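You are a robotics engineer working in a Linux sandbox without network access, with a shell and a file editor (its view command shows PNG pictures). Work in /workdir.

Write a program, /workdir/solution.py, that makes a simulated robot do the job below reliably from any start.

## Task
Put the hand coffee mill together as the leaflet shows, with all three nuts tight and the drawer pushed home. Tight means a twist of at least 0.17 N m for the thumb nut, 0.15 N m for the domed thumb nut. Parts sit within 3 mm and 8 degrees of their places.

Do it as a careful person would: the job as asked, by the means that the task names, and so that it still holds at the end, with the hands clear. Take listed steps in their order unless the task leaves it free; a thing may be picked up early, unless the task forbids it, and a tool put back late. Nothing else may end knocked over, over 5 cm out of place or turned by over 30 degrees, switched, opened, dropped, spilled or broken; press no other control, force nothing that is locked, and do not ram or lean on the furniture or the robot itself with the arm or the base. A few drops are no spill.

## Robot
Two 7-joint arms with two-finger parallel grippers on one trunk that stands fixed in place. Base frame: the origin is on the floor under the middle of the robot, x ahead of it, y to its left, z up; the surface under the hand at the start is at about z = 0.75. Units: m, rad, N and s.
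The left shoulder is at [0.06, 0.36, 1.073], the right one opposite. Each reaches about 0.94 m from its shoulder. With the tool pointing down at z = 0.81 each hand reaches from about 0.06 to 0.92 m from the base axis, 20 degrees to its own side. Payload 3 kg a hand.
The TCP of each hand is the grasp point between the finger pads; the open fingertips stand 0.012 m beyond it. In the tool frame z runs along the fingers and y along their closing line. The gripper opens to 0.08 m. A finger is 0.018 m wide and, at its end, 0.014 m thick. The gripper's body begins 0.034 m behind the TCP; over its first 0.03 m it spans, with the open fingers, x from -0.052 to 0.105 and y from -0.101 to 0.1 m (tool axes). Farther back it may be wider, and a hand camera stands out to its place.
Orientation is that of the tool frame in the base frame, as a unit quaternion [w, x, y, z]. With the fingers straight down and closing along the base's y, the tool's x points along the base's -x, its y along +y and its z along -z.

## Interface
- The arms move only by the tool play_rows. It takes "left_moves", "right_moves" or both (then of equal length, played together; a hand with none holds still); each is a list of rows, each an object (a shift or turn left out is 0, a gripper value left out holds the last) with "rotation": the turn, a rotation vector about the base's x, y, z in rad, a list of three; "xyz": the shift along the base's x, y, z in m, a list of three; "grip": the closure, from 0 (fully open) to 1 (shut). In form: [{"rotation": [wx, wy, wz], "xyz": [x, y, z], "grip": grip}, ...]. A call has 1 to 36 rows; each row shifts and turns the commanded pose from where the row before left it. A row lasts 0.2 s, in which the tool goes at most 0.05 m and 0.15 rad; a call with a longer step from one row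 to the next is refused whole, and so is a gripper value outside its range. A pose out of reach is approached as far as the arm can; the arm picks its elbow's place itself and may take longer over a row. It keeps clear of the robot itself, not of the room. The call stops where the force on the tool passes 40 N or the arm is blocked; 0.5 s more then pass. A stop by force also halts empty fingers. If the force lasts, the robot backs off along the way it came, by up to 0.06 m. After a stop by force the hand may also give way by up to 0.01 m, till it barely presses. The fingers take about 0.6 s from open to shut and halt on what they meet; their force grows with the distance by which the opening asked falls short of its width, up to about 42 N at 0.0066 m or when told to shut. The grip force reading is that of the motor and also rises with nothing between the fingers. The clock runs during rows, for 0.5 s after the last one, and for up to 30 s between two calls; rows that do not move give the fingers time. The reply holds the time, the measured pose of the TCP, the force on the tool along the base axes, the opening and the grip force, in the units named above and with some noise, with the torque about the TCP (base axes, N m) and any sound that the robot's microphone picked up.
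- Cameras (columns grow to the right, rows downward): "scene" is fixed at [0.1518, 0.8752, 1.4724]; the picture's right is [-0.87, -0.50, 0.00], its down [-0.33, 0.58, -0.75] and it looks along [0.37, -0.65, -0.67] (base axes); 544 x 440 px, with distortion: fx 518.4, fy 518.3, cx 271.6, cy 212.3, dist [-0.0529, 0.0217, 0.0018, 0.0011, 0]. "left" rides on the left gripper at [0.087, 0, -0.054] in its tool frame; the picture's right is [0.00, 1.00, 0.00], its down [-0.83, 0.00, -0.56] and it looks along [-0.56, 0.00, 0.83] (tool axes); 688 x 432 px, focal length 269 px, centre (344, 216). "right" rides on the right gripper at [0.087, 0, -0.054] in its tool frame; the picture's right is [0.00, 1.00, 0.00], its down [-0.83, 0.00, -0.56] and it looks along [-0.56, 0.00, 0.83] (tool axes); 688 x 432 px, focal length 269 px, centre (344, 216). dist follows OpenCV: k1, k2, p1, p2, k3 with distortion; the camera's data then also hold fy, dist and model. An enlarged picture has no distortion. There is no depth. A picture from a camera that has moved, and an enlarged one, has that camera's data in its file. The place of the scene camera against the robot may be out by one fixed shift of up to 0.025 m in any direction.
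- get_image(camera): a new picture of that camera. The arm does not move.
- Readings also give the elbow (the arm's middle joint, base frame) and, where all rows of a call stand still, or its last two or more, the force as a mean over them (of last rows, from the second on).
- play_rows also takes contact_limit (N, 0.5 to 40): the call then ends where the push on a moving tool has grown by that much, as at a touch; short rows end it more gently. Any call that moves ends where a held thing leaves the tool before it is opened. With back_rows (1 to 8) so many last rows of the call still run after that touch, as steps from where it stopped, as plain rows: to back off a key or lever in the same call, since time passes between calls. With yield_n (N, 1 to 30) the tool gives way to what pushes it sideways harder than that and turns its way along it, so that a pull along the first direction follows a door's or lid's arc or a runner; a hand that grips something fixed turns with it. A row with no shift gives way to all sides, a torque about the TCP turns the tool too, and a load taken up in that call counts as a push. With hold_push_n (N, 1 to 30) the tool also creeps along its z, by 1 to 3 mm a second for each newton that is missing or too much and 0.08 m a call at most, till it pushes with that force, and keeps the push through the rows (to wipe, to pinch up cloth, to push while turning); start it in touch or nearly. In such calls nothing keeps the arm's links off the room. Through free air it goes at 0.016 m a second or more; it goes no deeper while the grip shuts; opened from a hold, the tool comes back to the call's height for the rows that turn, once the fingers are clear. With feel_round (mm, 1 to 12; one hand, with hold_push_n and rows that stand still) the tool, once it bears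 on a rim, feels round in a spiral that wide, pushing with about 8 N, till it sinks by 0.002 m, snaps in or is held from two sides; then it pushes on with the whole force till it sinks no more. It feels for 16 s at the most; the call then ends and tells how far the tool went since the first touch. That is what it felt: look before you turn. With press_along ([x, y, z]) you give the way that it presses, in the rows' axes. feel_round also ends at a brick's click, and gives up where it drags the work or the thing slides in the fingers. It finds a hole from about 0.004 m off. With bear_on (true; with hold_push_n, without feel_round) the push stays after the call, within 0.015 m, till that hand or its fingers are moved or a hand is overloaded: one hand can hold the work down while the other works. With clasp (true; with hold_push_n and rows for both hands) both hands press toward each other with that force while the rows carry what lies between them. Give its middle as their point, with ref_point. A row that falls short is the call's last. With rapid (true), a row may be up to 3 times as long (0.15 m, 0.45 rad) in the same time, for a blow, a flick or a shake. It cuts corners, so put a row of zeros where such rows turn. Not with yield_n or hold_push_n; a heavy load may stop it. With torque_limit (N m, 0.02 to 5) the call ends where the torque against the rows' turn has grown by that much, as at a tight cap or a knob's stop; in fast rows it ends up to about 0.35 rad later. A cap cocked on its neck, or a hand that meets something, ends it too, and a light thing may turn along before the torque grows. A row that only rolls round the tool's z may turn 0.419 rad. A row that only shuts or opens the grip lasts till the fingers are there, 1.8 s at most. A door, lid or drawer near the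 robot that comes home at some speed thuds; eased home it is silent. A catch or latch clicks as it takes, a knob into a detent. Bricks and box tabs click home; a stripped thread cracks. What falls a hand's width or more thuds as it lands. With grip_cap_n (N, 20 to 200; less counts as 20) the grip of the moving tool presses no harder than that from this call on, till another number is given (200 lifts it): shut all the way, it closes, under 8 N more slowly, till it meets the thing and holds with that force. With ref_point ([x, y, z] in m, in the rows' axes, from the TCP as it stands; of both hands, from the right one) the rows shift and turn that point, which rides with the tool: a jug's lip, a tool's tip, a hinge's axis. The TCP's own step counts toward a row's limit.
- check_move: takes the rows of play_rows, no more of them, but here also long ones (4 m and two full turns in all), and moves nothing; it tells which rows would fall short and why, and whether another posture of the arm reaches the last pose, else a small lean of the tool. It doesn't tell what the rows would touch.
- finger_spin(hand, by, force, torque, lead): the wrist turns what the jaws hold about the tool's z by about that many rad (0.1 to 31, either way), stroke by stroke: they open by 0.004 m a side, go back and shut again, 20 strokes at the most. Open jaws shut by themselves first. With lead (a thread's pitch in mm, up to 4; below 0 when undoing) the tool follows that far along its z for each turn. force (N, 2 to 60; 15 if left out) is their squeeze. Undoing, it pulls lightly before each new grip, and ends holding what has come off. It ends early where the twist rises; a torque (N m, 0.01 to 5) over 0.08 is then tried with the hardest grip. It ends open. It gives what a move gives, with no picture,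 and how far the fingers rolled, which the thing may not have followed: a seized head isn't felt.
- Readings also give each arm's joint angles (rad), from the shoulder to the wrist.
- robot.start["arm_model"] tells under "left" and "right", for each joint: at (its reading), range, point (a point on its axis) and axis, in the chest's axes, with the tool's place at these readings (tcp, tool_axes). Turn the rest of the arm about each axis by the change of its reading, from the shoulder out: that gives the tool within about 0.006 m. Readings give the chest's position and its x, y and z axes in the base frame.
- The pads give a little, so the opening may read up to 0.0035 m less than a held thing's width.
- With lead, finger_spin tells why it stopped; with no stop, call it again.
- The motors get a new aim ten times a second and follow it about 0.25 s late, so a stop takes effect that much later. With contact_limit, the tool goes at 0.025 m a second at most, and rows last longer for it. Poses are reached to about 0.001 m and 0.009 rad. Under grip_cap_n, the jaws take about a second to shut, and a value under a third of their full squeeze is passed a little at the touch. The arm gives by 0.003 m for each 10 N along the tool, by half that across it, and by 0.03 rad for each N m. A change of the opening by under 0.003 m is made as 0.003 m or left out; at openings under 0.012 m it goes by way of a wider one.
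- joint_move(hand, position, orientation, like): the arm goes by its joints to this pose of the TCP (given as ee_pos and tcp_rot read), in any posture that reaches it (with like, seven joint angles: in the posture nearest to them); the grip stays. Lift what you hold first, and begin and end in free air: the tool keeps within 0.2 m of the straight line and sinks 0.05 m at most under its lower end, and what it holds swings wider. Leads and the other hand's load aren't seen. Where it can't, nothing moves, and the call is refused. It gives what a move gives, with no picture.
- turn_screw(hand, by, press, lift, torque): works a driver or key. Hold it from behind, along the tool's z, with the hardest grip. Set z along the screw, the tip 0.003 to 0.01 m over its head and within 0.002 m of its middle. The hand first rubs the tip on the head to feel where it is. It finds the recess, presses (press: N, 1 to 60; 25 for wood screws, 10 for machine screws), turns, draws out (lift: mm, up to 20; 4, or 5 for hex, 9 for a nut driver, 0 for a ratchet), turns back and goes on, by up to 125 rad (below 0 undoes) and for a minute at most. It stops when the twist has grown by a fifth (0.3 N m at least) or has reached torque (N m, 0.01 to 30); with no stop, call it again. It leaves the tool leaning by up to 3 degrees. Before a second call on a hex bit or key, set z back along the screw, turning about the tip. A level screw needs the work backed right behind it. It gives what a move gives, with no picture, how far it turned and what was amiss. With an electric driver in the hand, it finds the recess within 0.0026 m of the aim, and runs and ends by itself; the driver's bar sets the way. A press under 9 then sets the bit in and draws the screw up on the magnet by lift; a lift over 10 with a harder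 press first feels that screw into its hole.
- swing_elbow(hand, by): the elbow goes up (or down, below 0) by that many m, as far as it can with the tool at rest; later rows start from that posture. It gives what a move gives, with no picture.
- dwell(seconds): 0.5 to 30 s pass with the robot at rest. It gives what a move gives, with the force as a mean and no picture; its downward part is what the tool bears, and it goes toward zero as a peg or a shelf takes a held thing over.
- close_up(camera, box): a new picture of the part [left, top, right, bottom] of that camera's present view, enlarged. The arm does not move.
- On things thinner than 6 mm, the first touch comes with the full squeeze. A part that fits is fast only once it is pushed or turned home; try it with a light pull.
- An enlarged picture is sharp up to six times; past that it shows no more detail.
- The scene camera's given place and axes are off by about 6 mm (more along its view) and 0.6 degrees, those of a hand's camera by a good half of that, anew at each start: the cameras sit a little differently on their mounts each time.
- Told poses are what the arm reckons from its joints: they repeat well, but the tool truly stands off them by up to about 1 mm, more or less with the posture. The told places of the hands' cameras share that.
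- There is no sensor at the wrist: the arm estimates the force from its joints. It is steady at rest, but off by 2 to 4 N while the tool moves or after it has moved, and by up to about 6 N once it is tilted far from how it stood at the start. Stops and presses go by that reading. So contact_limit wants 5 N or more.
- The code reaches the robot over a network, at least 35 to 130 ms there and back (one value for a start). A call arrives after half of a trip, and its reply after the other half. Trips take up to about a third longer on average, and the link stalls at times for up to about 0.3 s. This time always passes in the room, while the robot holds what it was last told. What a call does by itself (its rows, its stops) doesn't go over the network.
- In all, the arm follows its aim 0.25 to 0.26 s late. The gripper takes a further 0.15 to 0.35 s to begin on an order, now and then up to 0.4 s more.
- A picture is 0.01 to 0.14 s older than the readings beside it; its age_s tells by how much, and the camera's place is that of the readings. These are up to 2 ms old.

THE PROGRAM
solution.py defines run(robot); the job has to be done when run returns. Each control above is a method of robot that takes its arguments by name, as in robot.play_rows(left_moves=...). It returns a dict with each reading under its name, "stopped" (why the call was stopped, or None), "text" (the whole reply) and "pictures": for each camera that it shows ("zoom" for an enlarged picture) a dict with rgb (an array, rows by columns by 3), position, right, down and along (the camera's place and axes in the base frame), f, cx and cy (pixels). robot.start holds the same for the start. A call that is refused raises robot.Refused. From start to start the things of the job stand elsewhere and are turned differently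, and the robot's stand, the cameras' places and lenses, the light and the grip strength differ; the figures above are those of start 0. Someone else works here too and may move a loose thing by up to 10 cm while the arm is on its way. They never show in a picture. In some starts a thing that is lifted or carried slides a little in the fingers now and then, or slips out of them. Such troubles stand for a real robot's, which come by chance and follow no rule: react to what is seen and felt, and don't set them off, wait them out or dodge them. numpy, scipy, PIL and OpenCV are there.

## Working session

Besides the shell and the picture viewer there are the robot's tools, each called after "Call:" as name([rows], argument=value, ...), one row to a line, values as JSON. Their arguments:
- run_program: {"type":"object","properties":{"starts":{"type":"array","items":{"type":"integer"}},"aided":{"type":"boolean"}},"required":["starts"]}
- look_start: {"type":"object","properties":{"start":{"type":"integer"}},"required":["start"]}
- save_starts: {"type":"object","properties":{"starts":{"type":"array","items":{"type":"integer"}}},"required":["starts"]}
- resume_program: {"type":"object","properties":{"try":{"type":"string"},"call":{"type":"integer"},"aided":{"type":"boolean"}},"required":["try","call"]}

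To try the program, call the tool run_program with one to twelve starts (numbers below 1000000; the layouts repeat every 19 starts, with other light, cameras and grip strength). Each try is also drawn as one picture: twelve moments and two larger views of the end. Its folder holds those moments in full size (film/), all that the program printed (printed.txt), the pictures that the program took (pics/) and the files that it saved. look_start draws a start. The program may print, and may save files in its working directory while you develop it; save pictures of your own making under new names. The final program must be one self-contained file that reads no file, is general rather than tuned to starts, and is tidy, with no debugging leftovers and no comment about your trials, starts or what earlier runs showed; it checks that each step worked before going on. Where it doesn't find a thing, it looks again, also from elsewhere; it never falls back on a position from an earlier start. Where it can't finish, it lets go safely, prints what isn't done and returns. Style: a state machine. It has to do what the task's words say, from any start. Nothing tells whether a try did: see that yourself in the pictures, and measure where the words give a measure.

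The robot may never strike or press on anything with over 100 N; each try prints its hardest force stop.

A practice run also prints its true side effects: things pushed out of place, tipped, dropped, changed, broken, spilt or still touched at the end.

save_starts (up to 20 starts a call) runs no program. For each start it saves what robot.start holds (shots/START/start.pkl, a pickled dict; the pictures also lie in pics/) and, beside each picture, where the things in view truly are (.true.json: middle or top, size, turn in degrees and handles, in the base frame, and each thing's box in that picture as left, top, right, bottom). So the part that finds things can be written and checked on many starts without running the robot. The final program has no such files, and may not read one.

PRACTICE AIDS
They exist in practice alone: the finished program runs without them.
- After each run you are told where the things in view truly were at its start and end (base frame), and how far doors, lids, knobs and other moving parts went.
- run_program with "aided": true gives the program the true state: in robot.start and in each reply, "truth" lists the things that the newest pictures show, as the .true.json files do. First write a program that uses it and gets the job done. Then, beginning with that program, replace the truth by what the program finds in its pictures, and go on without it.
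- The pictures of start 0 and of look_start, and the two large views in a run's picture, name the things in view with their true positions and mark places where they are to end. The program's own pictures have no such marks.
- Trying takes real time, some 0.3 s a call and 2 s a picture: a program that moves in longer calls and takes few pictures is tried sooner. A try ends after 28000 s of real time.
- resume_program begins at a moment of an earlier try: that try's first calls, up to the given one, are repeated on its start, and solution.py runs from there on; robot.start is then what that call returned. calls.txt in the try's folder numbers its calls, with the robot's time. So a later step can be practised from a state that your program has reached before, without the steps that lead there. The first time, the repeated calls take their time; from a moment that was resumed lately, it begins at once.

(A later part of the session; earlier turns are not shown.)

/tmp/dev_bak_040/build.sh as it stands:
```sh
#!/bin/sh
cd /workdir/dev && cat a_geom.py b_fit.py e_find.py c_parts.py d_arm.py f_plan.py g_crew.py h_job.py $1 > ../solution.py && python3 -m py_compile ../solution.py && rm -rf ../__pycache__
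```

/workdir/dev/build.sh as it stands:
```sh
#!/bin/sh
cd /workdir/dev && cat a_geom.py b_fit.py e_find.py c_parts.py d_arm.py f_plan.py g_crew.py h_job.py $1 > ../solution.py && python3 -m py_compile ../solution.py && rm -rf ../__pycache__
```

```bash
cd /workdir && cat dev/h_job.py
```

```text
# --------------------------------------------------------------------------- the job

PLINTH = 67 * MM            # how far before its entry the drawer's far end lies on the case's plinth
STEP_UP = 8 * MM            # how much too high it is brought there
# How near to home the drawer has to be seen, and else how far past home the next push aims, mm. A push that aims
# past home ends at the drawer's stop, so each leaves less to be asked of the picture.
PUSHES = ((1, 1), (1, 3), (2.5, 6), (3, None))
HOME = 1.5 * MM             # how near to its seat a nut has to be seen
SETBACKS_A_STEP, MOVES_A_STEP = 10, 16
TIME_ALLOWED = 4000         # s


class State(Enum):
    SURVEY = auto()         # find the parts and the obstacles
    PLAN = auto()           # choose what to do next
    FIND = auto()           # look for a part whose place is not known
    MEASURE = auto()        # see how the spindle's square is turned
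    GRASP = auto()
    CARRY = auto()
    SEAT = auto()           # put the held part into its place on the mill
    CHECK = auto()          # see that it sits there
    SET_DOWN = auto()       # put the held part on the table
    SHOVE = auto()          # push a part that no hand can take into another place or pose
    TIGHTEN = auto()
    PUSH = auto()           # push the drawer home
    RECOVER = auto()        # get free after a setback
    LEAVE = auto()          # take the hands clear and tell what is not done
    END = auto()


class Job:
    """The state machine. Each state is a method that returns the next one, or raises a setback."""

    def __init__(self, robot):
        self.crew = Crew(robot)
        self.bench = self.crew.bench
        self.step = self.bench.case         # the first part of the leaflet that is not done
        self.move = None
        self.ways_out = {}                  # for a hand in a tight place, the pose that frees it
        self.setbacks, self.moves = Counter(), Counter()
        self.surveyed = self.measured = False

    def run(self):
        state = State.SURVEY
        while state is not State.END:
            try:
                state = getattr(self, state.name.lower())()
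            except Exception as trouble:
                state = self.take_note(trouble)

    def take_note(self, trouble):
        """Books a setback; after every few, the whole table is looked over afresh."""
        print(f"{self.step.name}: {trouble}")
        self.setbacks[self.step] += 1
        if self.setbacks[self.step] % 4 == 0:
            self.surveyed = False
        if isinstance(trouble, Dropped):
            self.lose_hold()
        return State.RECOVER if self.setbacks[self.step] < SETBACKS_A_STEP + 4 else State.LEAVE

    def lose_hold(self):
        hold, self.crew.hold = self.crew.hold, None
        if hold:
            frame = hold.arm.tool @ inverse(hold.grip)
            hold.part.frame, hold.part.known = shifted(frame, Z * (TABLE - lowest(hold.part.shape, frame))), False

    def come_out(self):
        while self.ways_out:
            arm, tool = self.ways_out.popitem()
            arm.go(tool)

    # ---- choosing and finding

    def survey(self):
        self.crew.survey()
        self.surveyed = True
        return State.PLAN

    def missing(self):
        """A part that has to be found before going on."""
        return next((part for part in self.bench.parts
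                     if not part.known and (part is self.step or part.frame is not None)), None)

    def plan(self):
        bench = self.bench
        if all(part.done for part in bench.parts):
            return State.LEAVE
        part = self.step = next(part for part in bench.parts if not part.done)
        bench.caution, clock = 1, max(arm.reading["t"] for arm in bench.arms)
        if self.setbacks[part] >= SETBACKS_A_STEP or self.moves[part] >= MOVES_A_STEP or clock > TIME_ALLOWED:
            return State.LEAVE
        if not self.surveyed:
            return State.SURVEY
        if self.missing():
            return State.FIND
        if part.mounted:
            return State.PUSH if part is bench.drawer else State.TIGHTEN
        if part is bench.crank and not self.measured:
            return State.MEASURE
        self.moves[part] += 1
        if part is bench.case:
            self.move = None if self.moves[part] > 8 or bench.roomy(part.frame, 1 / self.moves[part]) else bench.relocation()
            part.done = self.move is None
            return State.PLAN if part.done else State.GRASP
        self.move = bench.safest(lambda: bench.moves(part))
        return State.GRASP if self.move else State.SHOVE

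    def find(self):
        crew, part = self.crew, self.missing()
        if part is self.bench.case:
            views = [view for view, in crew.tour(STEPS[:1])]
            crew.spot_case(views)
            crew.measure_case(views)
            return State.PLAN
        if part.frame is None or not (part is self.step and crew.search_entry(part)
                                      or crew.examine(part, part.frame) or crew.search_near(part)):
            if not crew.search_table(part, self.setbacks[self.step]):
                part.frame = None
                raise Setback(f"the {part.name} is nowhere to be seen")
        if part is self.step:
            self.bench.admit(part)
        return State.PLAN

    def measure(self):
        crew, bench, arm = self.crew, self.bench, self.bench.left
        bench.kept_side = next((side for _, side, _, _ in bench.brakes(bench.built(bench.crank))), math.nan)
        crew.call_in(arm)
        square = carry(bench.spindle.frame, Z * SQUARE * MM)
        for tool in islice(bench.viewpoints(arm, square, 0.01, heading_of(arm.tool), (0,)), 0, None, 3):
            with suppress(NoWay):
                crew.travel(arm, tool)
                crew.sight_case(arm)
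                self.measured = crew.sight_square(arm)
            if self.measured:
                return State.PLAN
        raise Setback("the spindle's square is not to be seen")

    # ---- taking and placing

    def grasp(self):
        crew, hold = self.crew, self.move.hold
        arm, part, before = hold.arm, hold.part, hold.part.frame
        crew.call_in(arm)
        if self.move.fitting and part is self.bench.drawer:
            crew.face_case(arm, heading_of(self.move.goal @ hold.grip))     # the held drawer hides the case
        part.spoilt += (part.frame @ hold.grip,)
        crew.travel(arm, shifted(part.frame @ hold.grip, Z * HOVER), min(hold.width + TO_TAKE, SPAN))
        lying = lowest(part.shape, part.frame) < TABLE + 3 * MM and tilt_of(part.frame) < 0.1
        part.known = crew.sight(arm, part, LYING if lying else ANYHOW)
        if not part.known or apart(part.frame, before) > 5 * MM or np.linalg.norm(turn_between(part.frame, before)) > 0.2:
            part.spoilt = part.spoilt[:-1]
            return State.PLAN
        tool = part.frame @ hold.grip
        self.ways_out[arm] = shifted(tool, Z * HOVER)
        arm.go(shifted(tool, Z * 18 * MM))
        if arm.feel(tool) > 2 * MM:
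            raise Setback(f"the fingers met something on the way down to the {part.name}")
        arm.settle(tool)
        arm.grip(0)
        if not hold.width - 4 * MM < arm.opening < hold.width + 2 * MM:
            arm.grip(min(hold.width + TO_TAKE, SPAN))
            part.known = False
            raise Setback(f"the fingers did not close on the {part.name} as they should")
        crew.hold, part.spoilt = hold._replace(grip=inverse(part.frame) @ arm.tool), ()
        self.ways_out.clear()
        arm.shift(Z * (8 * MM if part is self.bench.case else RISE))
        lifted = arm.tool @ inverse(crew.hold.grip)
        self.check_hold()
        sagged = np.linalg.norm(turn_between(part.frame, lifted) * (1, 1, 0)) > 0.1
        if lying and self.move.fitting and (sagged or apart(crew.hold.grip, hold.grip) > 4 * MM):
            raise Setback(f"the {part.name} has begun to slide in the fingers")
        return State.CARRY

    def check_hold(self):
        if not self.crew.gauge():
            raise Setback(f"the {self.crew.hold.part.name} does not sit in the fingers as it should")

    def bring(self, tool):
        """Takes the load to a tool pose, round the mill rather than over it."""
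        hold = self.crew.hold
        for beside in islice(self.bench.detours(hold, tool), 1):
            with suppress(NoWay):
                self.crew.travel(hold.arm, beside)
        self.crew.travel(hold.arm, tool)

    def carry(self):
        hold, goal = self.crew.hold, self.move.goal
        if not self.move.fitting:
            self.bring(shifted(goal @ hold.grip, Z * 14 * MM))
            return State.SET_DOWN
        if apart(hold.grip, self.move.hold.grip) > 2 * MM or not np.allclose(hold.grip, self.move.hold.grip, atol=0.08):
            goal = self.bench.landing(hold, self.bench.cloud(hold.part), {})[1]
        if goal is None:
            raise Setback(f"the {hold.part.name} has turned in the fingers")
        gate = shifted(goal @ hold.grip, self.bench.way(hold.part) * hold.part.gates[0] * MM)
        self.bring(shifted(gate, Z * STEP_UP) if hold.part is self.bench.drawer else gate)
        return State.SEAT

    def aim(self, gate):
        """The tool pose that puts the held part at its entry, from fresh measures of both."""
        crew, bench = self.crew, self.bench
        arm, part = crew.hold.arm, crew.hold.part
        self.check_hold()
        crew.sight_case(arm)
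        over_spindle = part.entry[2, 3] + gate * part.way[2] > 0.13
        if over_spindle:
            crew.sight_square(arm)
        entry = bench.nearest_entry(part)
        if np.linalg.norm(turn_between(part.frame, entry)) > 0.85:
            raise Setback(f"the {part.name} has turned in the fingers")
        if over_spindle:
            entry[:2, 3] = bench.spindle.frame[:2, 3]
        return entry @ crew.hold.grip

    def advance(self, gate, end):
        """Takes the held part from one distance before its entry to a lesser one, or else back; tells which."""
        arm, part = self.crew.hold.arm, self.crew.hold.part
        tool, way = self.aim(gate), self.bench.way(part)
        if apart(arm.tool, shifted(tool, way * gate)) > 3 * MM:
            arm.go(shifted(tool, way * gate))
            tool = self.aim(gate)
        arm.settle(shifted(tool, way * gate))
        goal, allowed = shifted(tool, way * end), 2 * MM if end > 0 else part.slack - end
        if arm.feel(goal) < allowed or arm.wriggle(goal, -way) < allowed:
            return True
        arm.go(shifted(tool, way * gate))
        return False

    def slide_in(self):
        """Sets the drawer's far end on the plinth, which gives it its height, and slides it in as far as the hand
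        has room; tells whether it went."""
        self.check_hold()
        arm, drawer, grip, width = self.crew.hold
        entry, way, cloud = self.bench.nearest_entry(drawer), self.bench.way(drawer), self.bench.cloud(drawer)
        tool = pivoted(entry, entry[:3, 3], entry[:3, 0] * -0.015) @ grip
        for back, up in ((drawer.gates[0] * MM, STEP_UP), (PLINTH, STEP_UP), (PLINTH, 0)):
            arm.settle(shifted(tool, way * back + Z * up))
        spare = min(room(shifted(tool, Z * rise), width + TO_LET_GO, cloud, 1) for rise in (0, CLEAR))
        goal = shifted(tool, -way * np.clip(spare - 5 * MM, 0, 10 * MM))
        short = arm.feel(goal)
        if short > 3 * MM:
            short = arm.wriggle(goal, -way)
            arm.shift(way * max(-short, 0))
        return short < drawer.slack

    def seat(self):
        crew, bench = self.crew, self.bench
        arm, part = crew.hold.arm, crew.hold.part
        way, stops = bench.way(part), np.array([*part.gates, -1]) * MM
        self.ways_out[arm], self.measured = arm.tool, False
        if not (self.slide_in() if part is bench.drawer else
                all(any(self.advance(*stage) for _ in range(3)) for stage in zip(stops, stops[1:]))):
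            raise Setback(f"the {part.name} will not go in")
        part.frame, part.mounted = bench.on_way(part, arm.tool @ inverse(crew.hold.grip)), True
        width, crew.hold = crew.hold.width, None
        self.ways_out.clear()
        arm.grip(width + TO_LET_GO)
        arm.shift(Z * CLEAR)
        arm.shift(way * max(part.gates[0] * MM - CLEAR, 10 * MM))
        return State.CHECK

    def check(self):
        hold, part = self.move.hold, self.step
        self.crew.sight_case(hold.arm)
        part.known = self.crew.sight(hold.arm, part, SEATED, swung(part.frame, hold.grip, SAGS))
        if not self.bench.admit(part):
            raise Setback(f"the {part.name} does not sit in its place")
        return State.PLAN

    def set_down(self):
        crew, seen = self.crew, self.crew.gauge()
        arm, part, grip, width = crew.hold
        if seen and np.linalg.norm(turn_between(part.frame, self.move.goal)) < 0.25:
            arm.settle(shifted(self.move.goal @ grip, Z * 10 * MM))
        foot = min(lowest(part.shape, arm.tool @ inverse(grip)) + 1 * MM, underside(arm.tool))
        arm.feel(shifted(arm.tool, Z * (TABLE - foot)))
        self.lose_hold()
        arm.grip(min(width + TO_LET_GO, SPAN))
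        arm.shift(Z * HOVER)
        if tilt_of(part.frame) < 0.3:
            part.frame = upright(part.frame)
            part.known = crew.sight(arm, part, LYING)
        return State.PLAN

    def shove(self):
        part = self.step
        stroke = self.bench.safest(lambda: self.bench.shoves(part))
        if stroke:
            arm, start, end = stroke
            self.crew.call_in(arm)
            self.crew.travel(arm, shifted(start, Z * HOVER), 0)
            if arm.feel(start) < 2 * MM:
                arm.feel(end)
            arm.shift(Z * HOVER)
            part.frame = shifted(part.frame, (end - start)[:3, 3])
        part.known, part.spoilt = False, ()
        raise Setback("no hand could take it as it lay")

    # ---- screwing and pushing

    def over_nut(self, nut, heading):
        """The tool pose that grips a nut on its thread, and how far the nut has yet to go down."""
        crew, bench = self.crew, self.bench
        crew.sight_case(bench.left)
        home = bench.home(nut)[:3, 3]
        nut.frame = pose((*home[:2], nut.frame[2, 3]))
        if not crew.sight(bench.left, nut, ON_AXIS):
            nut.mounted = nut.known = False
            raise Setback(f"the {nut.name} is not on its thread")
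        return bench.screw_tool(nut, nut.frame[:3, 3], heading), nut.frame[2, 3] - home[2]

    def run_down(self, nut, heading, sweep):
        """Screws a nut on till it has come home and the fingers slip on it, then tries whether it is tight."""
        arm = self.bench.left
        tool, gap = self.over_nut(nut, heading)
        arm.go(shifted(tool, Z * 14 * MM))
        if arm.feel(tool) > 2 * MM:
            raise Setback(f"the fingers met something on the way down to the {nut.name}")
        stroke, gaps = arm.stroke_rows(sweep, nut.pinches[0].width * MM, SCREW_OPENING), [gap]
        while len(gaps) < 7 or gaps[-7] - gaps[-1] > 1 * MM:
            arm.settle(tool)
            arm.play(stroke * (36 // len(stroke)))
            tool, gap = self.over_nut(nut, heading)
            gaps.append(gap)
            if max(gaps[-3:]) < HOME:
                arm.settle(tool)
                tight = arm.withstands(nut.twist * (1.05 if self.setbacks[nut] else 1.2))
                arm.go(tool)
                if tight:
                    return
        raise Setback(f"the {nut.name} does not go home")

    def stop_crank(self):
        """Puts the right hand in the way of the crank's knob; returns that side and the window left for the nut."""
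        crew, bench = self.crew, self.bench
        crew.park(bench.left)
        for bench.caution, least in product(CAUTIONS, (FAIR_SWEEP, LEAST_SWEEP)):
            for stop, side, heading, sweep in bench.brakes(bench.cloud(bench.dome, bench.crank), least):
                if abs(wrap(side - yaw_of(bench.crank.frame))) > KNOB_ROOM:
                    with suppress(NoWay):
                        crew.travel(bench.right, stop @ pose(-Z * STAND_OFF), 0)
                        self.ways_out[bench.right] = bench.right.tool
                        bench.right.go(stop)
                        return side, heading, sweep
        raise Setback("there is no room to stop the crank")

    def turn_crank(self, heading, sweep):
        """Turns the crank, by its tight nut, to the side where the leaflet shows it."""
        bench, arm = self.bench, self.bench.left
        for _ in range(12):
            self.crew.sight_crank(arm)
            ahead = wrap(yaw_of(bench.crank.frame) - yaw_of(bench.case.frame) - 3.06) + 3.06
            if ahead < 0.06:
                return
            angle = min(ahead, sweep)
            arm.settle(self.over_nut(bench.dome, heading)[0])
            arm.play(arm.stroke_rows(angle, bench.dome.pinches[0].width * MM, SCREW_OPENING))
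            bench.crank.frame = bench.crank.frame @ pose(yaw=-angle)

    def tighten(self):
        crew, bench, nut = self.crew, self.bench, self.step
        left, right = bench.arms
        if nut is bench.dome:
            side, heading, sweep = self.stop_crank()
        else:
            heading, sweep = bench.safest(lambda: [bench.window(nut, bench.cloud(nut), LEAST_SWEEP)]) or (None, None)
            if sweep is None:
                raise Setback("there is no room to turn it")
            crew.call_in(left)
        crew.travel(left, shifted(bench.screw_tool(nut, nut.frame[:3, 3], heading), Z * HOVER), SCREW_OPENING)
        self.ways_out[left] = left.tool
        self.run_down(nut, heading, sweep)
        nut.done = True
        if nut is bench.dome:
            bench.crank.frame = pose(bench.crank.frame[:3, 3], yaw=side + 0.3)
            right.go(self.ways_out.pop(right))
            self.turn_crank(heading, sweep)
        self.come_out()
        return State.PLAN

    def push(self):
        crew, bench, drawer = self.crew, self.bench, self.bench.drawer
        arm, tool = bench.safest(lambda: [bench.pusher(bench.cloud(drawer))]) or (None, None)
        if arm is None:
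            raise Setback("there is no room to push it")
        grip, way, back = inverse(bench.case.frame) @ tool, bench.way(drawer), drawer.rest_of_way * MM
        crew.call_in(arm)
        for allowed, beyond in PUSHES:
            crew.travel(arm, shifted(bench.case.frame @ grip, way * (back + RUN_UP) + Z * OUTLOOK), 0)
            crew.sight_case(arm)
            places = [shifted(bench.home(drawer), way * out) for out in np.arange(0, 0.09, 0.012)]
            seen = crew.sight(arm, drawer, (0.003, 0.003, 0.002, 0.02, 0.02, 0.02), far=places)
            off = carry(drawer.frame, DRAWER_KNOB) - carry(bench.home(drawer), DRAWER_KNOB)
            if seen and off @ way < allowed * MM:
                drawer.done = True
                return State.PLAN
            if beyond:
                arm.go(shifted(bench.case.frame @ grip, off + way * (max(back - off @ way, 0) + RUN_UP)))
                self.ways_out[arm] = arm.tool
                short = arm.feel(shifted(bench.case.frame @ grip, -way * beyond * MM), 12)
                drawer.frame = shifted(bench.home(drawer), way * max(short - beyond * MM, 0))
                self.come_out()
        drawer.known = drawer.mounted = seen
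        raise Setback("the drawer does not go home")

    # ---- getting free

    def recover(self):
        crew, bench = self.crew, self.bench
        if crew.hold and crew.hold.arm.opening < 0.4 * crew.hold.width:
            self.lose_hold()
        self.come_out()
        hold = crew.hold
        if hold is None:
            return State.PLAN
        cloud = np.vstack([bench.cloud(hold.part), bench.case.cloud[:0 if hold.part is bench.case else None]])
        here = hold.part.middle(hold.arm.tool @ inverse(hold.grip))
        spots = [here[:2], *bench.free_spots(here, cloud)]
        for goal, _ in bench.set_downs(hold, spots, cloud, heading_of(hold.arm.tool)):
            self.move = Move(hold, goal, False)
            return State.CARRY
        self.move = Move(hold, hold.arm.tool @ inverse(hold.grip), False)
        return State.SET_DOWN

    def leave(self):
        hold, self.crew.hold = self.crew.hold, None
        for arm in self.bench.arms:
            with suppress(Exception):
                if hold and hold.arm is arm:
                    arm.feel(at_height(arm.tool, TABLE + 15 * MM))
                    arm.grip(min(arm.opening + TO_TAKE, SPAN))
                self.crew.park(arm)
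        undone = [part.name for part in self.bench.parts if not part.done]
        print(f"Not done: {', '.join(undone)}." if undone else "The mill is put together.")
        return State.END


def run(robot):
    Job(robot).run()
```

```bash
cd /workdir && cat dev/g_crew.py
```

```text
# --------------------------------------------------------------------------- getting about and looking

# Where the left camera looks down on the table from: its place, and the hand's heading and lean.
STATIONS = [*(((0.5, y, 1.2), 0, 0.46) for y in (0.55, 0.27, 0)),
            *(((0.75, y, 1.2), 0.9 * y - 3.1, 0.6) for y in (0, 0.28, 0.56))]
STEPS = (0 * X, -0.07 * X, 0.07 * Y)       # from a station to the places near it that give depth to its view
PERCHES = LID + np.array([-LID, 1, 1, 1, 14, 27, 40])       # the heights at which a fallen part may lie there, mm
TABLE_TOP = np.array([[0.2, -0.3], [1.0, 0.85]])

# How far a pose may be out along and about the base's axes, by what is known of it.
LYING = (0.005, 0.005, 0.001, 0.003, 0.003, 0.08)
ANYHOW = (0.003, 0.003, 0.003, 0.04, 0.04, 0.04)
ROUGHLY = (0.006, 0.006, 0.003, 0.12, 0.12, 0.2)
SEATED = (0.001, 0.001, 0.002, 0.03, 0.03, 0.04)
ON_AXIS = (0.0004, 0.0004, 0.003, 0.01, 0.01, 0.04)
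MOUNT = (0.004, 0.004, 0.004, 0.006, 0.006, 0.006)
SAGS = (0.12, 0.27)             # the angles by which a part may well have given way in the fingers
SLIDES = (0.007, 0.014, 0.02)   # and how far it may have slid down in them
BESIDE = [5 * MM * level(angle) for angle in (0.4, 2.5, 4.6)]
DISTINCT, EVIDENT = 0.24, 55 * MM       # see distinctness and evidence
# The share of its edges by which a part is worth a closer look, counts as found, and as found beyond doubt.
FAINT, SEEN, PLAIN = 0.33, 0.45, 0.62
BETTER = 0.08                   # how much more of them a less likely pose has to show


class NoWay(Setback):
    """An arm cannot get to where it was to go."""


def upright(frame):
    return pose((*frame[:2, 3], TABLE), yaw=yaw_of(frame))


def distinctness(shape, views, frame):
    """How much better the views bear out a shape at a frame than just beside it; one view alone counts for less."""
    beside = [support(laid([shape], views, shifted(frame, step))) for step in BESIDE]
    showing = sum(view.shows(carry(frame, shape.points[::9])).mean() > 0.3 for view in views)
    return (support(laid([shape], views, frame)) - np.mean(beside)) * min(showing / 2, 1)


def evidence(shape, views, frame):
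    """The length of the edges that the views show of a shape at a frame, over what they show just beside it."""
    here, *beside = (matches(laid([shape], views, shifted(frame, step))) for step in (0 * X, *BESIDE))
    return (here.sum() - len(here) * np.mean([one.sum() / max(len(one), 1) for one in beside])) * shape.spacing


def best_turn(shape, views, frame, most):
    """The frame turned about its z, by no more than so much, if the views plainly favour that; else the frame."""
    turns = [frame @ pose(yaw=angle) for angle in np.linspace(-most, most, 145)]
    scores = [(matches(laid([shape], views, one), 0.3 * MM) - 0.3).sum() for one in turns]
    return turns[np.argmax(scores)] if max(scores) > max(*scores[69:76], 0) + 10 else frame


def swung(frame, grip, angles):
    """A part's frame, swung either way by these angles about the line between the pads that grip it."""
    tool = frame @ grip
    return [pivoted(frame, carry(tool, Z * 7 * MM), tool[:3, 1] * angle * side) for angle in angles for side in (1, -1)]


def unlike(part, findings, most):
    """The frames of so many of the first findings, but for those in which a part lies as in an earlier one."""
    frames = []
    for _, frame in findings:
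        steps = (inverse(one) @ frame for one in frames)
        if len(frames) < most and not any(np.linalg.norm(step[:3, 3]) < 8 * MM and tilt_of(step) < 0.3 and
                                          abs(wrap(yaw_of(step), 2 * math.pi / part.symmetry)) < 0.3 for step in steps):
            frames.append(frame)
    return frames


def tint_factor(part, views, frame, white):
    """How well the colour at a frame suits a part, from 0 to 1, in the view where it does so best."""
    if part.tint is None:
        return 1
    tints = [tint for tint in (view.tint(part.shape, frame, white) for view in views) if tint is not None]
    return max((math.exp(-(np.linalg.norm(tint - part.tint) / 0.45) ** 4) for tint in tints), default=0)


class Crew:
    """The two arms at the bench: how they get about, and how they find and measure the parts."""

    def __init__(self, robot):
        self.bench = Bench(Arm(robot, "left"), Arm(robot, "right"))
        self.hold = None
        self.first_views, self.first_seen = [], []      # the views of the first survey, and the parts that it found
        self.opening, self.square, self.ears = opening_shape(), square_shape(), ears_shape()

    # ---- getting about

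    def travel(self, arm, goal, opening=None):
        """Takes an arm over everything to a goal: as it is, or with the hand righted, or after a change of posture."""
        hold = self.hold if self.hold and self.hold.arm is arm else None
        other, width = self.bench.other(arm), max(arm.opening, opening or 0)
        cloud = np.vstack([self.bench.cloud(hold and hold.part), other.cloud(other.tool, other.joints, other.opening)])
        for anew, righted in product((False, True), repeat=2):
            if anew and not righted and arm.solve(arm.aloft(goal)) is not None:
                arm.follow(self.bench.path(arm, arm.course(arm.aloft(arm.tool), 0), width, cloud, hold))
                arm.change_posture(arm.aloft(goal))
            way = self.bench.route(arm, goal, righted, width, cloud, hold)
            if way is None:
                continue
            trail = [arm.tool, *way]
            try:
                arm.follow(way, opening)
            except Blocked:
                self.bench.cruise = min(max(self.bench.cruise, arm.tool[2, 3]) + 0.05, TABLE + 0.35)
                raise
            arm.raise_elbow()
            short = apart(arm.tool, goal)
            if short < 8 * MM:
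                return
            arm.retrace(trail)
            if short < 0.06:
                break
        raise NoWay(f"the {arm.side} arm finds no way")

    def park(self, arm):
        """Takes an arm aside. Where both work at the mill, the left one is the upper and has to leave first."""
        if apart(arm.tool, arm.parking) > 0.02:
            if arm is self.bench.right:
                self.park(self.bench.left)
            self.travel(arm, arm.parking)

    def call_in(self, arm):
        """Makes an arm ready for close work."""
        self.park(self.bench.other(arm))
        if not arm.calibrated:
            self.calibrate(arm, self.circle_case(arm), [self.bench.case.frame])

    # ---- pictures

    def screened(self, view):
        return view.put_behind([(part.shape, part.frame) for part in self.bench.seen()])

    def look(self, arm, part=None, margin=9 * MM):
        """A view from where the hand is, enlarged round a part if one is given."""
        if self.hold:
            self.hold.part.frame = self.hold.arm.tool @ inverse(self.hold.grip)
        return self.screened(arm.look(part and part.corners(margin)))

    def look_from(self, arm, tools, part=None, margin=15 * MM):
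        """A view from the first of these tool poses that the arm gets to; None if there is none."""
        for tool in islice(tools, 3):
            with suppress(NoWay, Refused):
                self.travel(arm, tool, SPAN)
                return self.look(arm, part, margin)
        return None

    def tour(self, steps):
        """For each station, the views from these steps beside it."""
        arm, groups = self.bench.left, []
        self.park(self.bench.right)
        for place, heading, lean in STATIONS:
            tool = stance((0, 0, 0), heading, lean)
            tool = shifted(tool, place - (tool @ CAMERA)[:3, 3])
            groups.append([self.look_from(arm, [shifted(tool, step)]) for step in steps])
        return [group for group in groups if all(group)]

    # ---- the case

    def circle_case(self, arm):
        """Close views of the case from each side that the arm can reach."""
        case, views = self.bench.case, []
        bearing = arm.bearing(case.frame[:3, 3])
        asides = sorted(wrap(yaw_of(case.frame) - bearing + k * math.pi / 2 - 0.7 * arm.handed) for k in range(4))
        for aside in asides[::int(arm.handed)]:
            heading = bearing + aside + 0.7 * arm.handed
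            tools = self.bench.viewpoints(arm, carry(case.frame, Z * 0.07), 0.11, heading, (-0.3, 0, 0.3))
            views.append(self.look_from(arm, tools, case))
        return [view for view in views if view]

    def calibrate(self, arm, views, guesses, reach=0.012):
        """Works out together how a camera sits on its hand and where the case stands, near one of some guesses."""
        case = self.bench.case

        def fit(guess):
            def place(numbers):
                frame, mount = nudged(guess, numbers[:6]), nudged(arm.mount, numbers[6:])
                return [(view, case.shape, inverse(view.told @ mount) @ frame) for view in views]

            numbers, met = adjust(place, np.zeros(12), (0.01, 0.01, 0.0005, 0.001, 0.001, 0.05, *MOUNT), reach)
            return met, nudged(guess, numbers[:6]), nudged(arm.mount, numbers[6:])

        fits = [fit(upright(guess)) for guess in guesses if len(views) > 1]
        met, frame, mount = max(fits, key=lambda entry: entry[0], default=(0, None, None))
        if met < SEEN:
            case.known = False
            raise Setback("the case is not to be seen")
        arm.mount, arm.calibrated = mount, True
        self.bench.note(case, frame)
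        for view in views:
            view.camera = view.told @ mount

    def orient_case(self, views):
        """Of the bare case's four sides, finds the one with the drawer's opening."""
        case = self.bench.case
        if self.bench.spindle.mounted:
            return
        frames = [case.frame @ pose(yaw=k * math.pi / 2) for k in range(4)]
        tops = [support(laid([case.shape], views, frame)) for frame in frames[:2]]
        fronts = frames[int(np.argmax(tops))::2]
        self.bench.note(case, max(fronts, key=lambda frame: (matches(laid([self.opening], views, frame)) - 0.3).sum()))

    def face_case(self, arm, heading):
        """Measures the case with the hand turned about as it will be for its work there."""
        target = carry(self.bench.case.frame, Z * 0.07)
        if self.look_from(arm, self.bench.viewpoints(arm, target, 0.11, heading, (-0.3, 0))):
            self.sight_case(arm)

    def sight_case(self, arm):
        """Measures the case afresh from where the hand is."""
        case, shapes = self.bench.case, [self.bench.case.shape, self.opening]
        view = self.look(arm, case)
        guess = shifted(upright(case.frame), Z * np.clip(case.frame[2, 3] - TABLE, -1.5 * MM, 1.5 * MM))
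        for reach in (3 * MM, 12 * MM):
            frame, met = locate(shapes, [view], guess, LYING, reach)
            if met > SEEN:
                self.bench.place_case(frame)
                return
        case.known = False
        raise Setback("the case is not where it was seen")

    def sight_square(self, arm):
        """Measures where the spindle's upper end stands and, if its square is in plain sight, how that is turned;
        tells whether it is."""
        spindle = self.bench.spindle
        guess = pose(carry(self.bench.case.frame @ spindle.entry, Z * SQUARE * MM), yaw=yaw_of(spindle.frame))
        view = self.screened(arm.look(guess[:3, 3] + 0.018 * np.vstack([np.eye(3), -np.eye(3)])))
        view.screens = [screen for screen in view.screens if screen[0] is not spindle.shape]
        fits = [locate([self.square], [view], guess @ pose(yaw=yaw), (0.002, 0.002, 0.0003, 0, 0, 0.3), 4 * MM)
                for yaw in np.radians((0, 22, 45, 67))]
        frame, met = max(fits, key=lambda fit: fit[1])
        plain = met > PLAIN and view.shows(carry(frame, list(product(*self.square.boxes[0].T)))).mean() > 0.7
        if met > SEEN:
            spindle.frame = pose(frame[:3, 3] - Z * SQUARE * MM, yaw=yaw_of(frame if plain else guess))
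        return plain

    # ---- the other parts

    def fit(self, part, views, guess, leeway, reach):
        """Locates a part. The lugs alone show how the ring burr is turned, so they are looked for all round."""
        frame, met = locate([part.shape], views, guess, leeway, reach)
        if part is self.bench.ring:
            turned = best_turn(self.ears, views, frame, math.pi / 2)
            if turned is not frame:
                return locate([part.shape], views, turned, leeway, reach)
        return frame, met

    def match(self, part, view, guesses, leeway, reaches, least=SEEN):
        """Gives a part the pose that a view bears out near some guesses, the likeliest first; tells if there is one."""
        best = least
        for reach, guess in product(reaches, guesses):
            frame, met = self.fit(part, [view], guess, np.array(leeway) * reach / reaches[0], reach)
            if met > best:
                part.frame, best = frame, met + BETTER
            if best > PLAIN + BETTER / 2:
                break
        return best > least

    def sight(self, arm, part, leeway, near=(), far=()):
        """Measures a part afresh from where the hand is; it may have come to one of some near or far frames."""
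        return (self.match(part, self.look(arm, part), [part.frame, *near], leeway, (4 * MM, 10 * MM))
                or bool(far) and self.match(part, self.look(arm), far, ROUGHLY, (8 * MM,), (SEEN + PLAIN) / 2))

    def sight_crank(self, arm):
        """Measures how the mounted crank is turned, if enough of it is in sight."""
        crank = self.bench.crank
        view = self.look(arm, crank, 25 * MM)
        frame, met = locate([crank.shape], [view], best_turn(crank.shape, [view], crank.frame, 0.5),
                            (0.0005, 0.0005, 0.001, 0.01, 0.01, 0.05), 4 * MM)
        if met > SEEN:
            crank.frame = frame

    def gauge(self):
        """Measures how the held part sits between the fingers, and tells whether it could."""
        arm, part, grip, _ = self.hold
        frame = arm.tool @ inverse(grip)
        near = [*(shifted(frame, -Z * slide) for slide in SLIDES), *swung(frame, grip, SAGS)]
        seen = self.sight(arm, part, ANYHOW, near, swung(frame, grip, np.arange(0.5, 1.9, 0.25)))
        self.hold = self.hold._replace(grip=inverse(part.frame) @ arm.tool)
        return seen

    def fits_in(self, part):
        """A test for whether a part can lie at a frame: on the table top, and neither in nor under anything else."""
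        def test(frame):
            solid = carry(frame, part.shape.cloud[::7])
            taller = self.bench.fixed[self.bench.fixed[:, 2] > solid[:, 2].max() + 0.06]
            return ((taken.query(solid[solid[:, 2] > solid[:, 2].min() + 6 * MM])[0] < 3 * MM).mean() < 0.2
                    and (np.linalg.norm((taller - part.middle(frame))[:, :2], axis=1) > 8 * MM).all()
                    and part.middle(frame)[0] > NEAR_EDGE and solid[:, 2].min() > TABLE - 4 * MM)

        taken = cKDTree(np.vstack([np.zeros((1, 3)), *(one.cloud for one in self.bench.seen() if one is not part)]))
        return test

    def perches(self, places):
        """For each of many places, one of the heights over the table at which a fallen part may lie there."""
        on_lid = np.abs(carry(inverse(self.bench.case.frame), np.pad(places, ((0, 0), (0, 1))))[:, :2]).max(1) < 0.078
        return on_lid * np.resize(PERCHES, len(places)) * MM

    def shortlist(self, part, views, found, leeway, most):
        """The better of some poses found in views from afar, fitted and rated anew, the likeliest first."""
        def rated(score, frame):
            return score * tint_factor(part, views, frame, self.bench.left.white), frame

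        free = self.fits_in(part)
        frames = unlike(part, ranked(rated(*entry) for entry in found if free(entry[1])), most)
        fits = filter(free, (locate([part.shape], views, frame, leeway, 6 * MM)[0] for frame in frames))
        return ranked(rated(distinctness(part.shape, views, frame), frame) for frame in fits)

    def spot(self, part, views, most=8, rests=None, area=TABLE_TOP):
        """Where views from afar may show a part on the table, upright or else in some ways of lying."""
        views = [self.screened(view) for view in views]
        found = [entry for rest in rests or part.rests[:1] for entry in scan(views, rest, area)]
        return self.shortlist(part, views, found, LYING, most)

    def make_out(self, part, views, guesses, reach):
        """The pose within reach of some guesses that views bear out best, and how well; the part may lie in any way."""
        def likely(frame):
            return free(frame) and tint_factor(part, views, frame, self.bench.left.white) > 0.3

        def merit(frame):
            rise = lowest(part.shape, frame) - TABLE
            doubt = 0.25 + 0.05 * (tilt_of(frame) > 0.1) + 0.2 * (4 * MM < rise < 30 * MM) + (not likely(frame))
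            return (matches(laid([part.shape], views, frame)) - doubt).sum()

        def best_of(frames):
            fits = (self.fit(part, views, frame, ROUGHLY, 8 * MM) for frame in frames)
            frame, met = max(fits, key=lambda fit: merit(fit[0]))
            return frame, met * likely(frame)

        free, sieve = self.fits_in(part), Sieve(part.shape, views, self.perches)
        frame, _ = best_of([*guesses, *unlike(part, sieve.sift(part.middle(guesses[0]), reach + 0.02, 100000), 8)])
        foot = (*part.middle(frame)[:2], lowest(part.shape, frame))
        round_ones = (shifted(rest.frame, foot) for rest in part.rests if len(rest.yaws) == 1)
        return best_of([frame, *round_ones, *unlike(part, sieve.sift(part.middle(frame), 6 * MM, 30000), 6)])

    def stands(self, part, frame):
        """An arm that can look closely at a part at a frame, and its viewpoints on two sides of it."""
        target, radius = part.middle(frame), np.ptp(part.shape.bounds, axis=0).max() / 2
        for arm in self.bench.arms:
            headings = arm.bearing(target) + np.array([0.7, -0.9]) * -arm.handed
            sides = [list(islice(self.bench.viewpoints(arm, target, radius, one, (0, 0.3)), 3)) for one in headings]
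            if all(sides):
                return arm, sides
        return None

    def examine(self, part, *guesses):
        """Looks whether a part lies near some guesses, first round about and then closely, and takes note of it
        if so; None if no arm can look there."""
        for margin, least in ((70 * MM, FAINT), (15 * MM, SEEN)):
            arm, sides = self.stands(part, guesses[0]) or (None, None)
            if arm is None:
                return None
            self.call_in(arm)
            last, part.frame = part.frame, guesses[0]
            views = [view for view in (self.look_from(arm, tools, part, margin) for tools in sides) if view]
            frame, met = self.make_out(part, views, guesses, margin) if views else (None, 0)
            part.frame, guesses = last, [frame]
            if met < least or evidence(part.shape, views, frame) < EVIDENT:
                return False
        self.bench.note(part, frame)
        return True

    def confirm(self, part, spots):
        """Examines the likeliest spots till one holds the part; those that were in vain before count for less."""
        def near(frame, place):
            return np.linalg.norm((part.middle(frame) - place)[:2]) < 15 * MM

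        def promise(spot):
            return spot[0] * 0.6 ** sum(near(spot[1], place) for place in part.in_vain)

        spots, looks = sorted((spot for spot in spots if spot[0] > DISTINCT / 2), key=promise, reverse=True), 0
        while spots and looks < 3 and not part.known:
            place = part.middle(spots[0][1])
            looks += self.examine(part, *(frame for _, frame in spots if near(frame, place))) is not None
            spots = [spot for spot in spots if not near(spot[1], place)]
            part.in_vain = () if part.known else (*part.in_vain, place)
        return part.known

    def search(self, part, views, area):
        """Looks for a part in these views, lying in any way on the table or on the mill."""
        spots = self.spot(part, views, 14, part.rests, area)
        round_mill = Sieve(part.shape, views, self.perches).sift(self.bench.case.middle(), 0.16, 300000)
        return self.confirm(part, spots + self.shortlist(part, views, round_mill, ROUGHLY, 12))

    def search_table(self, part, attempt):
        """Looks for a part from all stations; if it has left its first place, only at what has changed since."""
        views = [view for view, in self.tour([STEPS[attempt % len(STEPS)]])]
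        for view in views if part in self.first_seen else ():
            view.earlier = min(self.first_views, key=lambda one: apart(one.told, view.told))
            view.earlier.camera = view.earlier.told @ self.bench.left.mount
        return self.search(part, views, TABLE_TOP)

    def search_near(self, part):
        """Looks for a part round the place where it was last."""
        arm, last = self.bench.left, np.array([*part.middle()[:2], TABLE])
        self.call_in(arm)
        views = self.circle_case(arm) if np.linalg.norm(last - self.bench.case.frame[:3, 3]) < 0.16 else []
        if views:
            self.sight_case(arm)
        for aside, lean in ((0.6, 0.45), (-2.4, 0.6)):
            tool = stance((0, 0, 0), arm.bearing(last) + aside, lean)
            tools = (shifted(tool, last + Z * 0.36 - back * level(arm.bearing(last)) - (tool @ CAMERA)[:3, 3])
                     for back in np.arange(0, 0.3, 0.04))
            views.append(self.look_from(arm, (one for one in tools if self.bench.ease(arm, [one], SPAN, self.bench.cloud()))))
        return self.search(part, [view for view in views if view], last[:2] + [[-0.216], [0.216]])

    def search_entry(self, part):
        """Looks for a part on its way into the mill, if that is where it was last."""
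        entry, way = self.bench.nearest_entry(part), self.bench.way(part)
        off = (part.frame - entry)[:3, 3] * (1, 1, 0)
        return (np.linalg.norm(np.cross(off, way)) < 0.025 and np.linalg.norm(off) < 0.07
                and self.examine(part, *(shifted(entry, way * (off @ way + step * MM)) for step in (0, 10, -10, 20))))

    def spot_case(self, far):
        """Finds the case in views from the stations."""
        arm, case = self.bench.left, self.bench.case
        mill = [part for part in self.bench.parts if part.mounted]
        for part in (case, *mill):
            part.known = False
        groups = [far] if arm.calibrated else [far[:len(far) // 2], far[len(far) // 2:]]    # alike in their errors
        spots = ranked(spot for group in groups for spot in self.spot(case, group, 5))
        for part in mill:
            part.known = True
        if not arm.calibrated:
            self.calibrate(arm, far, [frame for _, frame in spots[:4]])
        elif spots and spots[0][0] > DISTINCT / 2:
            frame, yaw = spots[0][1], yaw_of(case.frame)
            self.bench.note(case, pose(frame[:3, 3], yaw=yaw + wrap(yaw_of(frame) - yaw, math.pi / 2)))
        self.orient_case(far)

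    def measure_case(self, far):
        """Measures the case, and the left camera with it, in views from the stations and in close ones."""
        views = [*map(self.screened, far), *self.circle_case(self.bench.left)]
        self.calibrate(self.bench.left, views, [self.bench.case.frame], 6 * MM)
        self.orient_case(views)

    def find_bottles(self, views):
        """Their smooth sides show poorly in a relief, so they are looked for by their shape."""
        bottle = Part("bottle", bottle_shape(), 4, None, [])
        for score, frame in self.spot(bottle, views, 14):
            foot = carry(frame, bottle.shape.cloud[::9] * (1, 1, 0))
            if score > DISTINCT / 2 and all(covered(foot, one.cloud, 3 * MM).mean() < 0.1 for one in self.bench.seen()):
                self.bench.bottles.append(replace(bottle, shape=bottle_shape(), frame=frame, known=True))

    def survey(self):
        """Finds the parts, the largest first, and the relief of everything else on the table."""
        def reliefs():
            for view in (view for group in groups for view in group):
                view.camera = view.told @ bench.left.mount
            return np.vstack([relief(group) for group in groups])

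        bench, groups = self.bench, self.tour(STEPS)
        firsts = [group[0] for group in groups]
        self.spot_case(firsts)
        bench.raise_skyline(reliefs())
        self.measure_case(firsts)
        points = reliefs()
        bench.bottles.clear()
        bench.raise_skyline(points)
        wanted = [part for part in (bench.drawer, bench.hopper, bench.crank, bench.ring, bench.spindle, bench.collar,
                                    *bench.nuts, bench.dome) if not part.known]
        for part in wanted:
            spots = self.spot(part, firsts)
            if spots and spots[0][0] > DISTINCT:
                bench.note(part, spots[0][1])
        self.find_bottles(firsts)
        bench.raise_skyline(points)
        for part in wanted:
            if not part.known:
                self.confirm(part, self.spot(part, firsts))
        bench.raise_skyline(points)
        if not self.first_views:
            self.first_views, self.first_seen = sum(groups, []), bench.seen()
```

```bash
cd /workdir && cat dev/z_debug.py dev/z_drop.py; cat dev/lg.sh; sh dev/build.sh "z_debug.py z_drop.py" && wc solution.py
```

```text
# ---- development only
import pickle, time, traceback, sys
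_LOG=open('log.txt','w',buffering=1); _N=[0]; _T=[0.0]; _C=[0]; _J=[None]; _TAG=['']; _CAP=[1900]
def log(*a): print('%6.1f c%d'%(_T[0],_C[0]),*a,file=_LOG)
def fmt(T): return '[%.1f %.1f %.1f] y%.1f t%.1f'%(*(T[:3,3]/MM),math.degrees(yaw_of(T)),math.degrees(tilt_of(T)))
def _draw(placed,tag):
    ims={}
    for view,shape,rel in placed:
        if id(view) not in ims: ims[id(view)]=(255*(view.rgb[:,:,::-1]/255.)**0.7).astype(np.uint8).copy()
        im=ims[id(view)]; t=Trace(view,shape,rel,0.6*MM)
        if len(t.points):
            m=t.likeness(np.zeros(len(t.points)),0.2*MM)[0].max(1)
            for (u,v),k in zip(t.pixels,m): cv2.circle(im,(int(u*16),int(v*16)),12,(0,255,0) if k>0.4 else (0,0,255),-1,cv2.LINE_AA,4)
    for k,im in enumerate(ims.values()): cv2.imwrite('d%03d_%s%d.jpg'%(_N[0],tag,k),im,[1,80])
    _N[0]+=1
def _name(shape):
    j=_J[0]; return next((p.name.split()[0] for p in j.bench.parts if p.shape is shape),'square')
_locate=locate
def locate(shapes,views,guess,leeway,reach):
    f,m=_locate(shapes,views,guess,leeway,reach); who=sys._getframe(1).f_code.co_name
    if who=='fit': who=sys._getframe(2).f_code.co_name
    if who not in('spot','<listcomp>','<genexpr>','sight_square','best_of') and _J[0].bench.case.frame is not None:
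        b=_J[0].bench; n=_name(shapes[0]); rel=inverse(b.case.frame)@f
        if who=='match' and sys._getframe(2).f_locals['best']>m and sys._getframe(2).f_locals['guess'] is not sys._getframe(2).f_locals['guesses'][0]: return f,m
        log('   fit d%03d'%_N[0],who,n,'met %.2f'%m,'d',((f[:3,3]-guess[:3,3])/MM).round(1),np.degrees(turn_between(guess,f)).round(1),fmt(f) if n=='case' or np.linalg.norm(rel[:2,3])>.2 else 'rel '+fmt(rel))
        _draw(laid(shapes,views,f),n)
    elif who=='sight_square': _J[0]._sq=(views,shapes); _J[0]._sqm=getattr(_J[0],'_sqm',[])[-3:]+[round(m,2)]
    return f,m
def _after(cls,name,fn):
    old=getattr(cls,name)
    def new(self,*a,**k):
        r=old(self,*a,**k); fn(self,r,*a,**k); return r
    setattr(cls,name,new)
def _sq(c,r,arm):
    f=c.bench.spindle.frame@pose(Z*SQUARE*MM); log('   square d%03d'%_N[0],[float(x) for x in _J[0]._sqm],r,fmt(inverse(c.bench.case.frame)@f)); _draw(laid(_J[0]._sq[1],_J[0]._sq[0],f),'square')
_after(Crew,'sight_square',_sq)
def _spot(c,r,part,views,*a):
    white=c.bench.left.white
    log('   spot',part.name,' | '.join('%.2f %s'%(s,fmt(f)) for s,f in r[:(5 if part.tint is None else 3)]),'tint',[np.round(t,2).tolist() for t in [v.tint(part.shape,r[0][1],white) for v in views] if t is not None][:2] if r else '')
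_after(Crew,'spot',_spot)
def _mo(c,r,part,views,guesses,reach):
    guess=guesses[0]
    log('   make_out d%03d'%_N[0],part.name,'met %.2f ev %.0f'%(r[1],evidence(part.shape,views,r[0])/MM),fmt(guess),'->',fmt(r[0])); _draw(laid([part.shape],views,r[0]),'ex')
_after(Crew,'make_out',_mo)
def _cal(c,r,arm,views,*a):
    P=laid([c.bench.case.shape],views,c.bench.case.frame)
    log('   calib',arm.side,(arm.mount[:3,3]/MM).round(2),turn_between(np.eye(4),arm.mount).round(4),'met %.2f'%support(P),fmt(c.bench.case.frame))
_after(Crew,'calibrate',_cal)
def _ori(c,r,views):
    f=c.bench.case.frame; F=[f@pose(yaw=k*math.pi/2) for k in range(4)]
    log('   orient',fmt(f),'tops',[round(float(support(laid([c.bench.case.shape],views,g))),2) for g in F[:2]],'fronts',[round((matches(laid([c.opening],views,g))-.3).sum()) for g in F])
_after(Crew,'orient_case',_ori)
_after(Arm,'feel',lambda a,r,t,*x:log('   feel short %.1f'%(r/MM),'F',a.reading[a.side+'_ft_force'],'side',((a.tool[:3,3]-t[:3,3])/MM).round(1)))
_after(Arm,'grip',lambda a,r,o:log('   grip %.1f'%(a.opening/MM),a.reading[a.side+'_finger_force']))
_travel=Crew.travel
def travel(c,arm,goal,*a):
    t0,q0=arm.tool,arm.joints
    try: _travel(c,arm,goal,*a)
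    except Setback as e:
        log('   travel:',e,'from',fmt(t0),'h%.2f'%heading_of(t0),q0.round(2).tolist(),'to',fmt(goal),'h%.2f'%heading_of(goal),'now',fmt(arm.tool)); _save(_J[0],'plan'); raise
Crew.travel=travel
_after(Arm,'wriggle',lambda a,r,t,*x:log('   wriggle short %.1f'%(r/MM),'F',a.reading[a.side+'_ft_force'],'side',((a.tool[:3,3]-t[:3,3])/MM).round(1)))
_follow=Arm.follow
def follow(a,poses,*x,**k):
    tr=a.track(poses) if len(poses)>6 else None; _follow(a,poses,*x,**k)
    if tr and (np.abs(tr[-1]-a.joints).max()>.15): log('   track',tr[-1].round(2),'real',a.joints.round(2))
Arm.follow=follow
_call=Arm.call
def _tour(c,r,steps):
    if len(steps)>1: pickle.dump(([[dict(rgb=cv2.imencode('.png',v.rgb)[1],told=v.told,f=v.f,centre=v.centre) for v in g] for g in r],_J[0]._start.get('truth')),open('tour.pk','wb'))
_after(Crew,'tour',_tour)
TIME_ALLOWED=1700; SETBACKS_A_STEP=8
def call(self,name,**k):
    _C[0]+=1; t0=_T[0]
    if _T[0]>_CAP[0] or _C[0]>1800: raise KeyboardInterrupt('cap')
    try: r=getattr(self.robot,name)(**k)
    except self.robot.Refused as e: log('   REFUSED',name,e); raise Refused(f'{name} was refused: {e}')
    _T[0]=r.get('t',_T[0])
    if r.get('stopped') or name in('joint_move','swing_elbow','finger_spin'): log('   call',name,'%.1fs'%(_T[0]-t0),r.get('stopped'),r.get('fingers rolled',''),'q',np.round(r.get(self.side+'_joint angles',[]),2).tolist())
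    if f'{self.side}_ee_pos' in r: self.reading=r
    if 'left the tool' in (r.get('stopped') or ''): raise Dropped('the part slipped out of the fingers')
    return r
Arm.call=call
def _wrap(name):
    old=getattr(Job,name)
    def new(self):
        t0=time.process_time(); m=self.move
        log(name.upper(),self.step.name)
        _save(self,name)
        try: r=old(self)
        except Setback as e: log('  SETBACK',e); raise
        except Exception: log('  SETBACK ERROR',traceback.format_exc()); raise
        if name=='plan' and r is State.GRASP:
            m=self.move; t=m.hold.part.frame@m.hold.grip; g=m.goal@m.hold.grip
            log('  move',m.hold.arm.side,m.hold.part.name,'at',fmt(m.hold.part.frame),'h%.1f>%.1f lean %.2f>%.2f'%(heading_of(t),heading_of(g),math.atan2(t[2,0],-t[2,2]),math.atan2(g[2,0],-g[2,2])),'fit' if m.fitting else 'to '+fmt(m.goal),'cpu %.1f'%(time.process_time()-t0))
        return r
    setattr(Job,name,new)
def _save(j,name):
    if name=='plan':
        b=j.bench
        pickle.dump(dict(fixed=b.fixed.astype(np.float32),parts=[(p.frame,p.known,p.mounted,p.done,p.spoilt) for p in b.parts],arms=[(a.mount,a.calibrated,{k:v for k,v in a.reading.items() if k not in('pictures','truth')}) for a in b.arms],start=None),open('st%03d.pk'%_C[0],'wb'))
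for _s in State:
    if _s is not State.END: _wrap(_s.name.lower())
def run(robot):
    j=_J[0]=Job(robot); j._start=robot.start; pickle.dump(robot.start,open('start.pk','wb'))
    try: j.run()
    except BaseException: log(traceback.format_exc()); print(traceback.format_exc()[-600:])
    log('END cpu %.0f'%time.process_time())

# ---- practice only: the hand lets go of parts in mid-way, to exercise the recovery; nuts are not tightened
_DROP={}; _RNG=[None]
_follow2=Arm.follow
def follow2(a,poses,*x,**k):
    j=_J[0]; h=j.crew.hold
    if _RNG[0] is None: _RNG[0]=np.random.default_rng(int(abs(j._start['left_ee_pos'][0]*1e4))+SEED)
    if h and h.arm is a and j.move.fitting and len(poses)>5 and h.part not in _DROP and sys._getframe(2).f_code.co_name=='_travel'*0+'travel':
        _DROP[h.part]=1
        if _RNG[0].random()<CHANCE.get(h.part.name,0.6):
            n=int(_RNG[0].integers(2,len(poses)-1)); P=[a.tool,*poses[:n+1]]
            rows=[{"xyz":(q[:3,3]-p[:3,3]).tolist(),"rotation":turn_between(p,q).tolist()} for p,q in zip(P,P[1:])]
            rows[-3]['grip']=max(1-(h.width+0.008)/0.08,0); a.play(rows)
            log('   LET GO',h.part.name,'row',n,'of',len(poses),fmt(a.tool@inverse(h.grip))); raise Dropped('let go on purpose')
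    _follow2(a,poses,*x,**k)
Arm.follow=follow2
def _tight(j): j.step.done=True; return State.PLAN
Job.tighten=_tight
SEED=0; CHANCE={}; TIME_ALLOWED=2300; _CAP[0]=2500; SETBACKS_A_STEP=7
#!/bin/sh
# lg.sh dir from to
sed -e 's/ q \[.*//' -e 's/stopped in row.*as much as was asked.*/touch/' -e 's/; the commanded pose.*//' -e 's/ (the readings.*//' -e 's/np.float64//g' -e 's/  */ /g' runs/$1/log.txt | awk -v a=$2 -v b=$3 '$1>=a && $1<=b' | grep -v "call play_rows.*touch" | cut -c1-${4:-150}
  2880  18013 149052 solution.py
```

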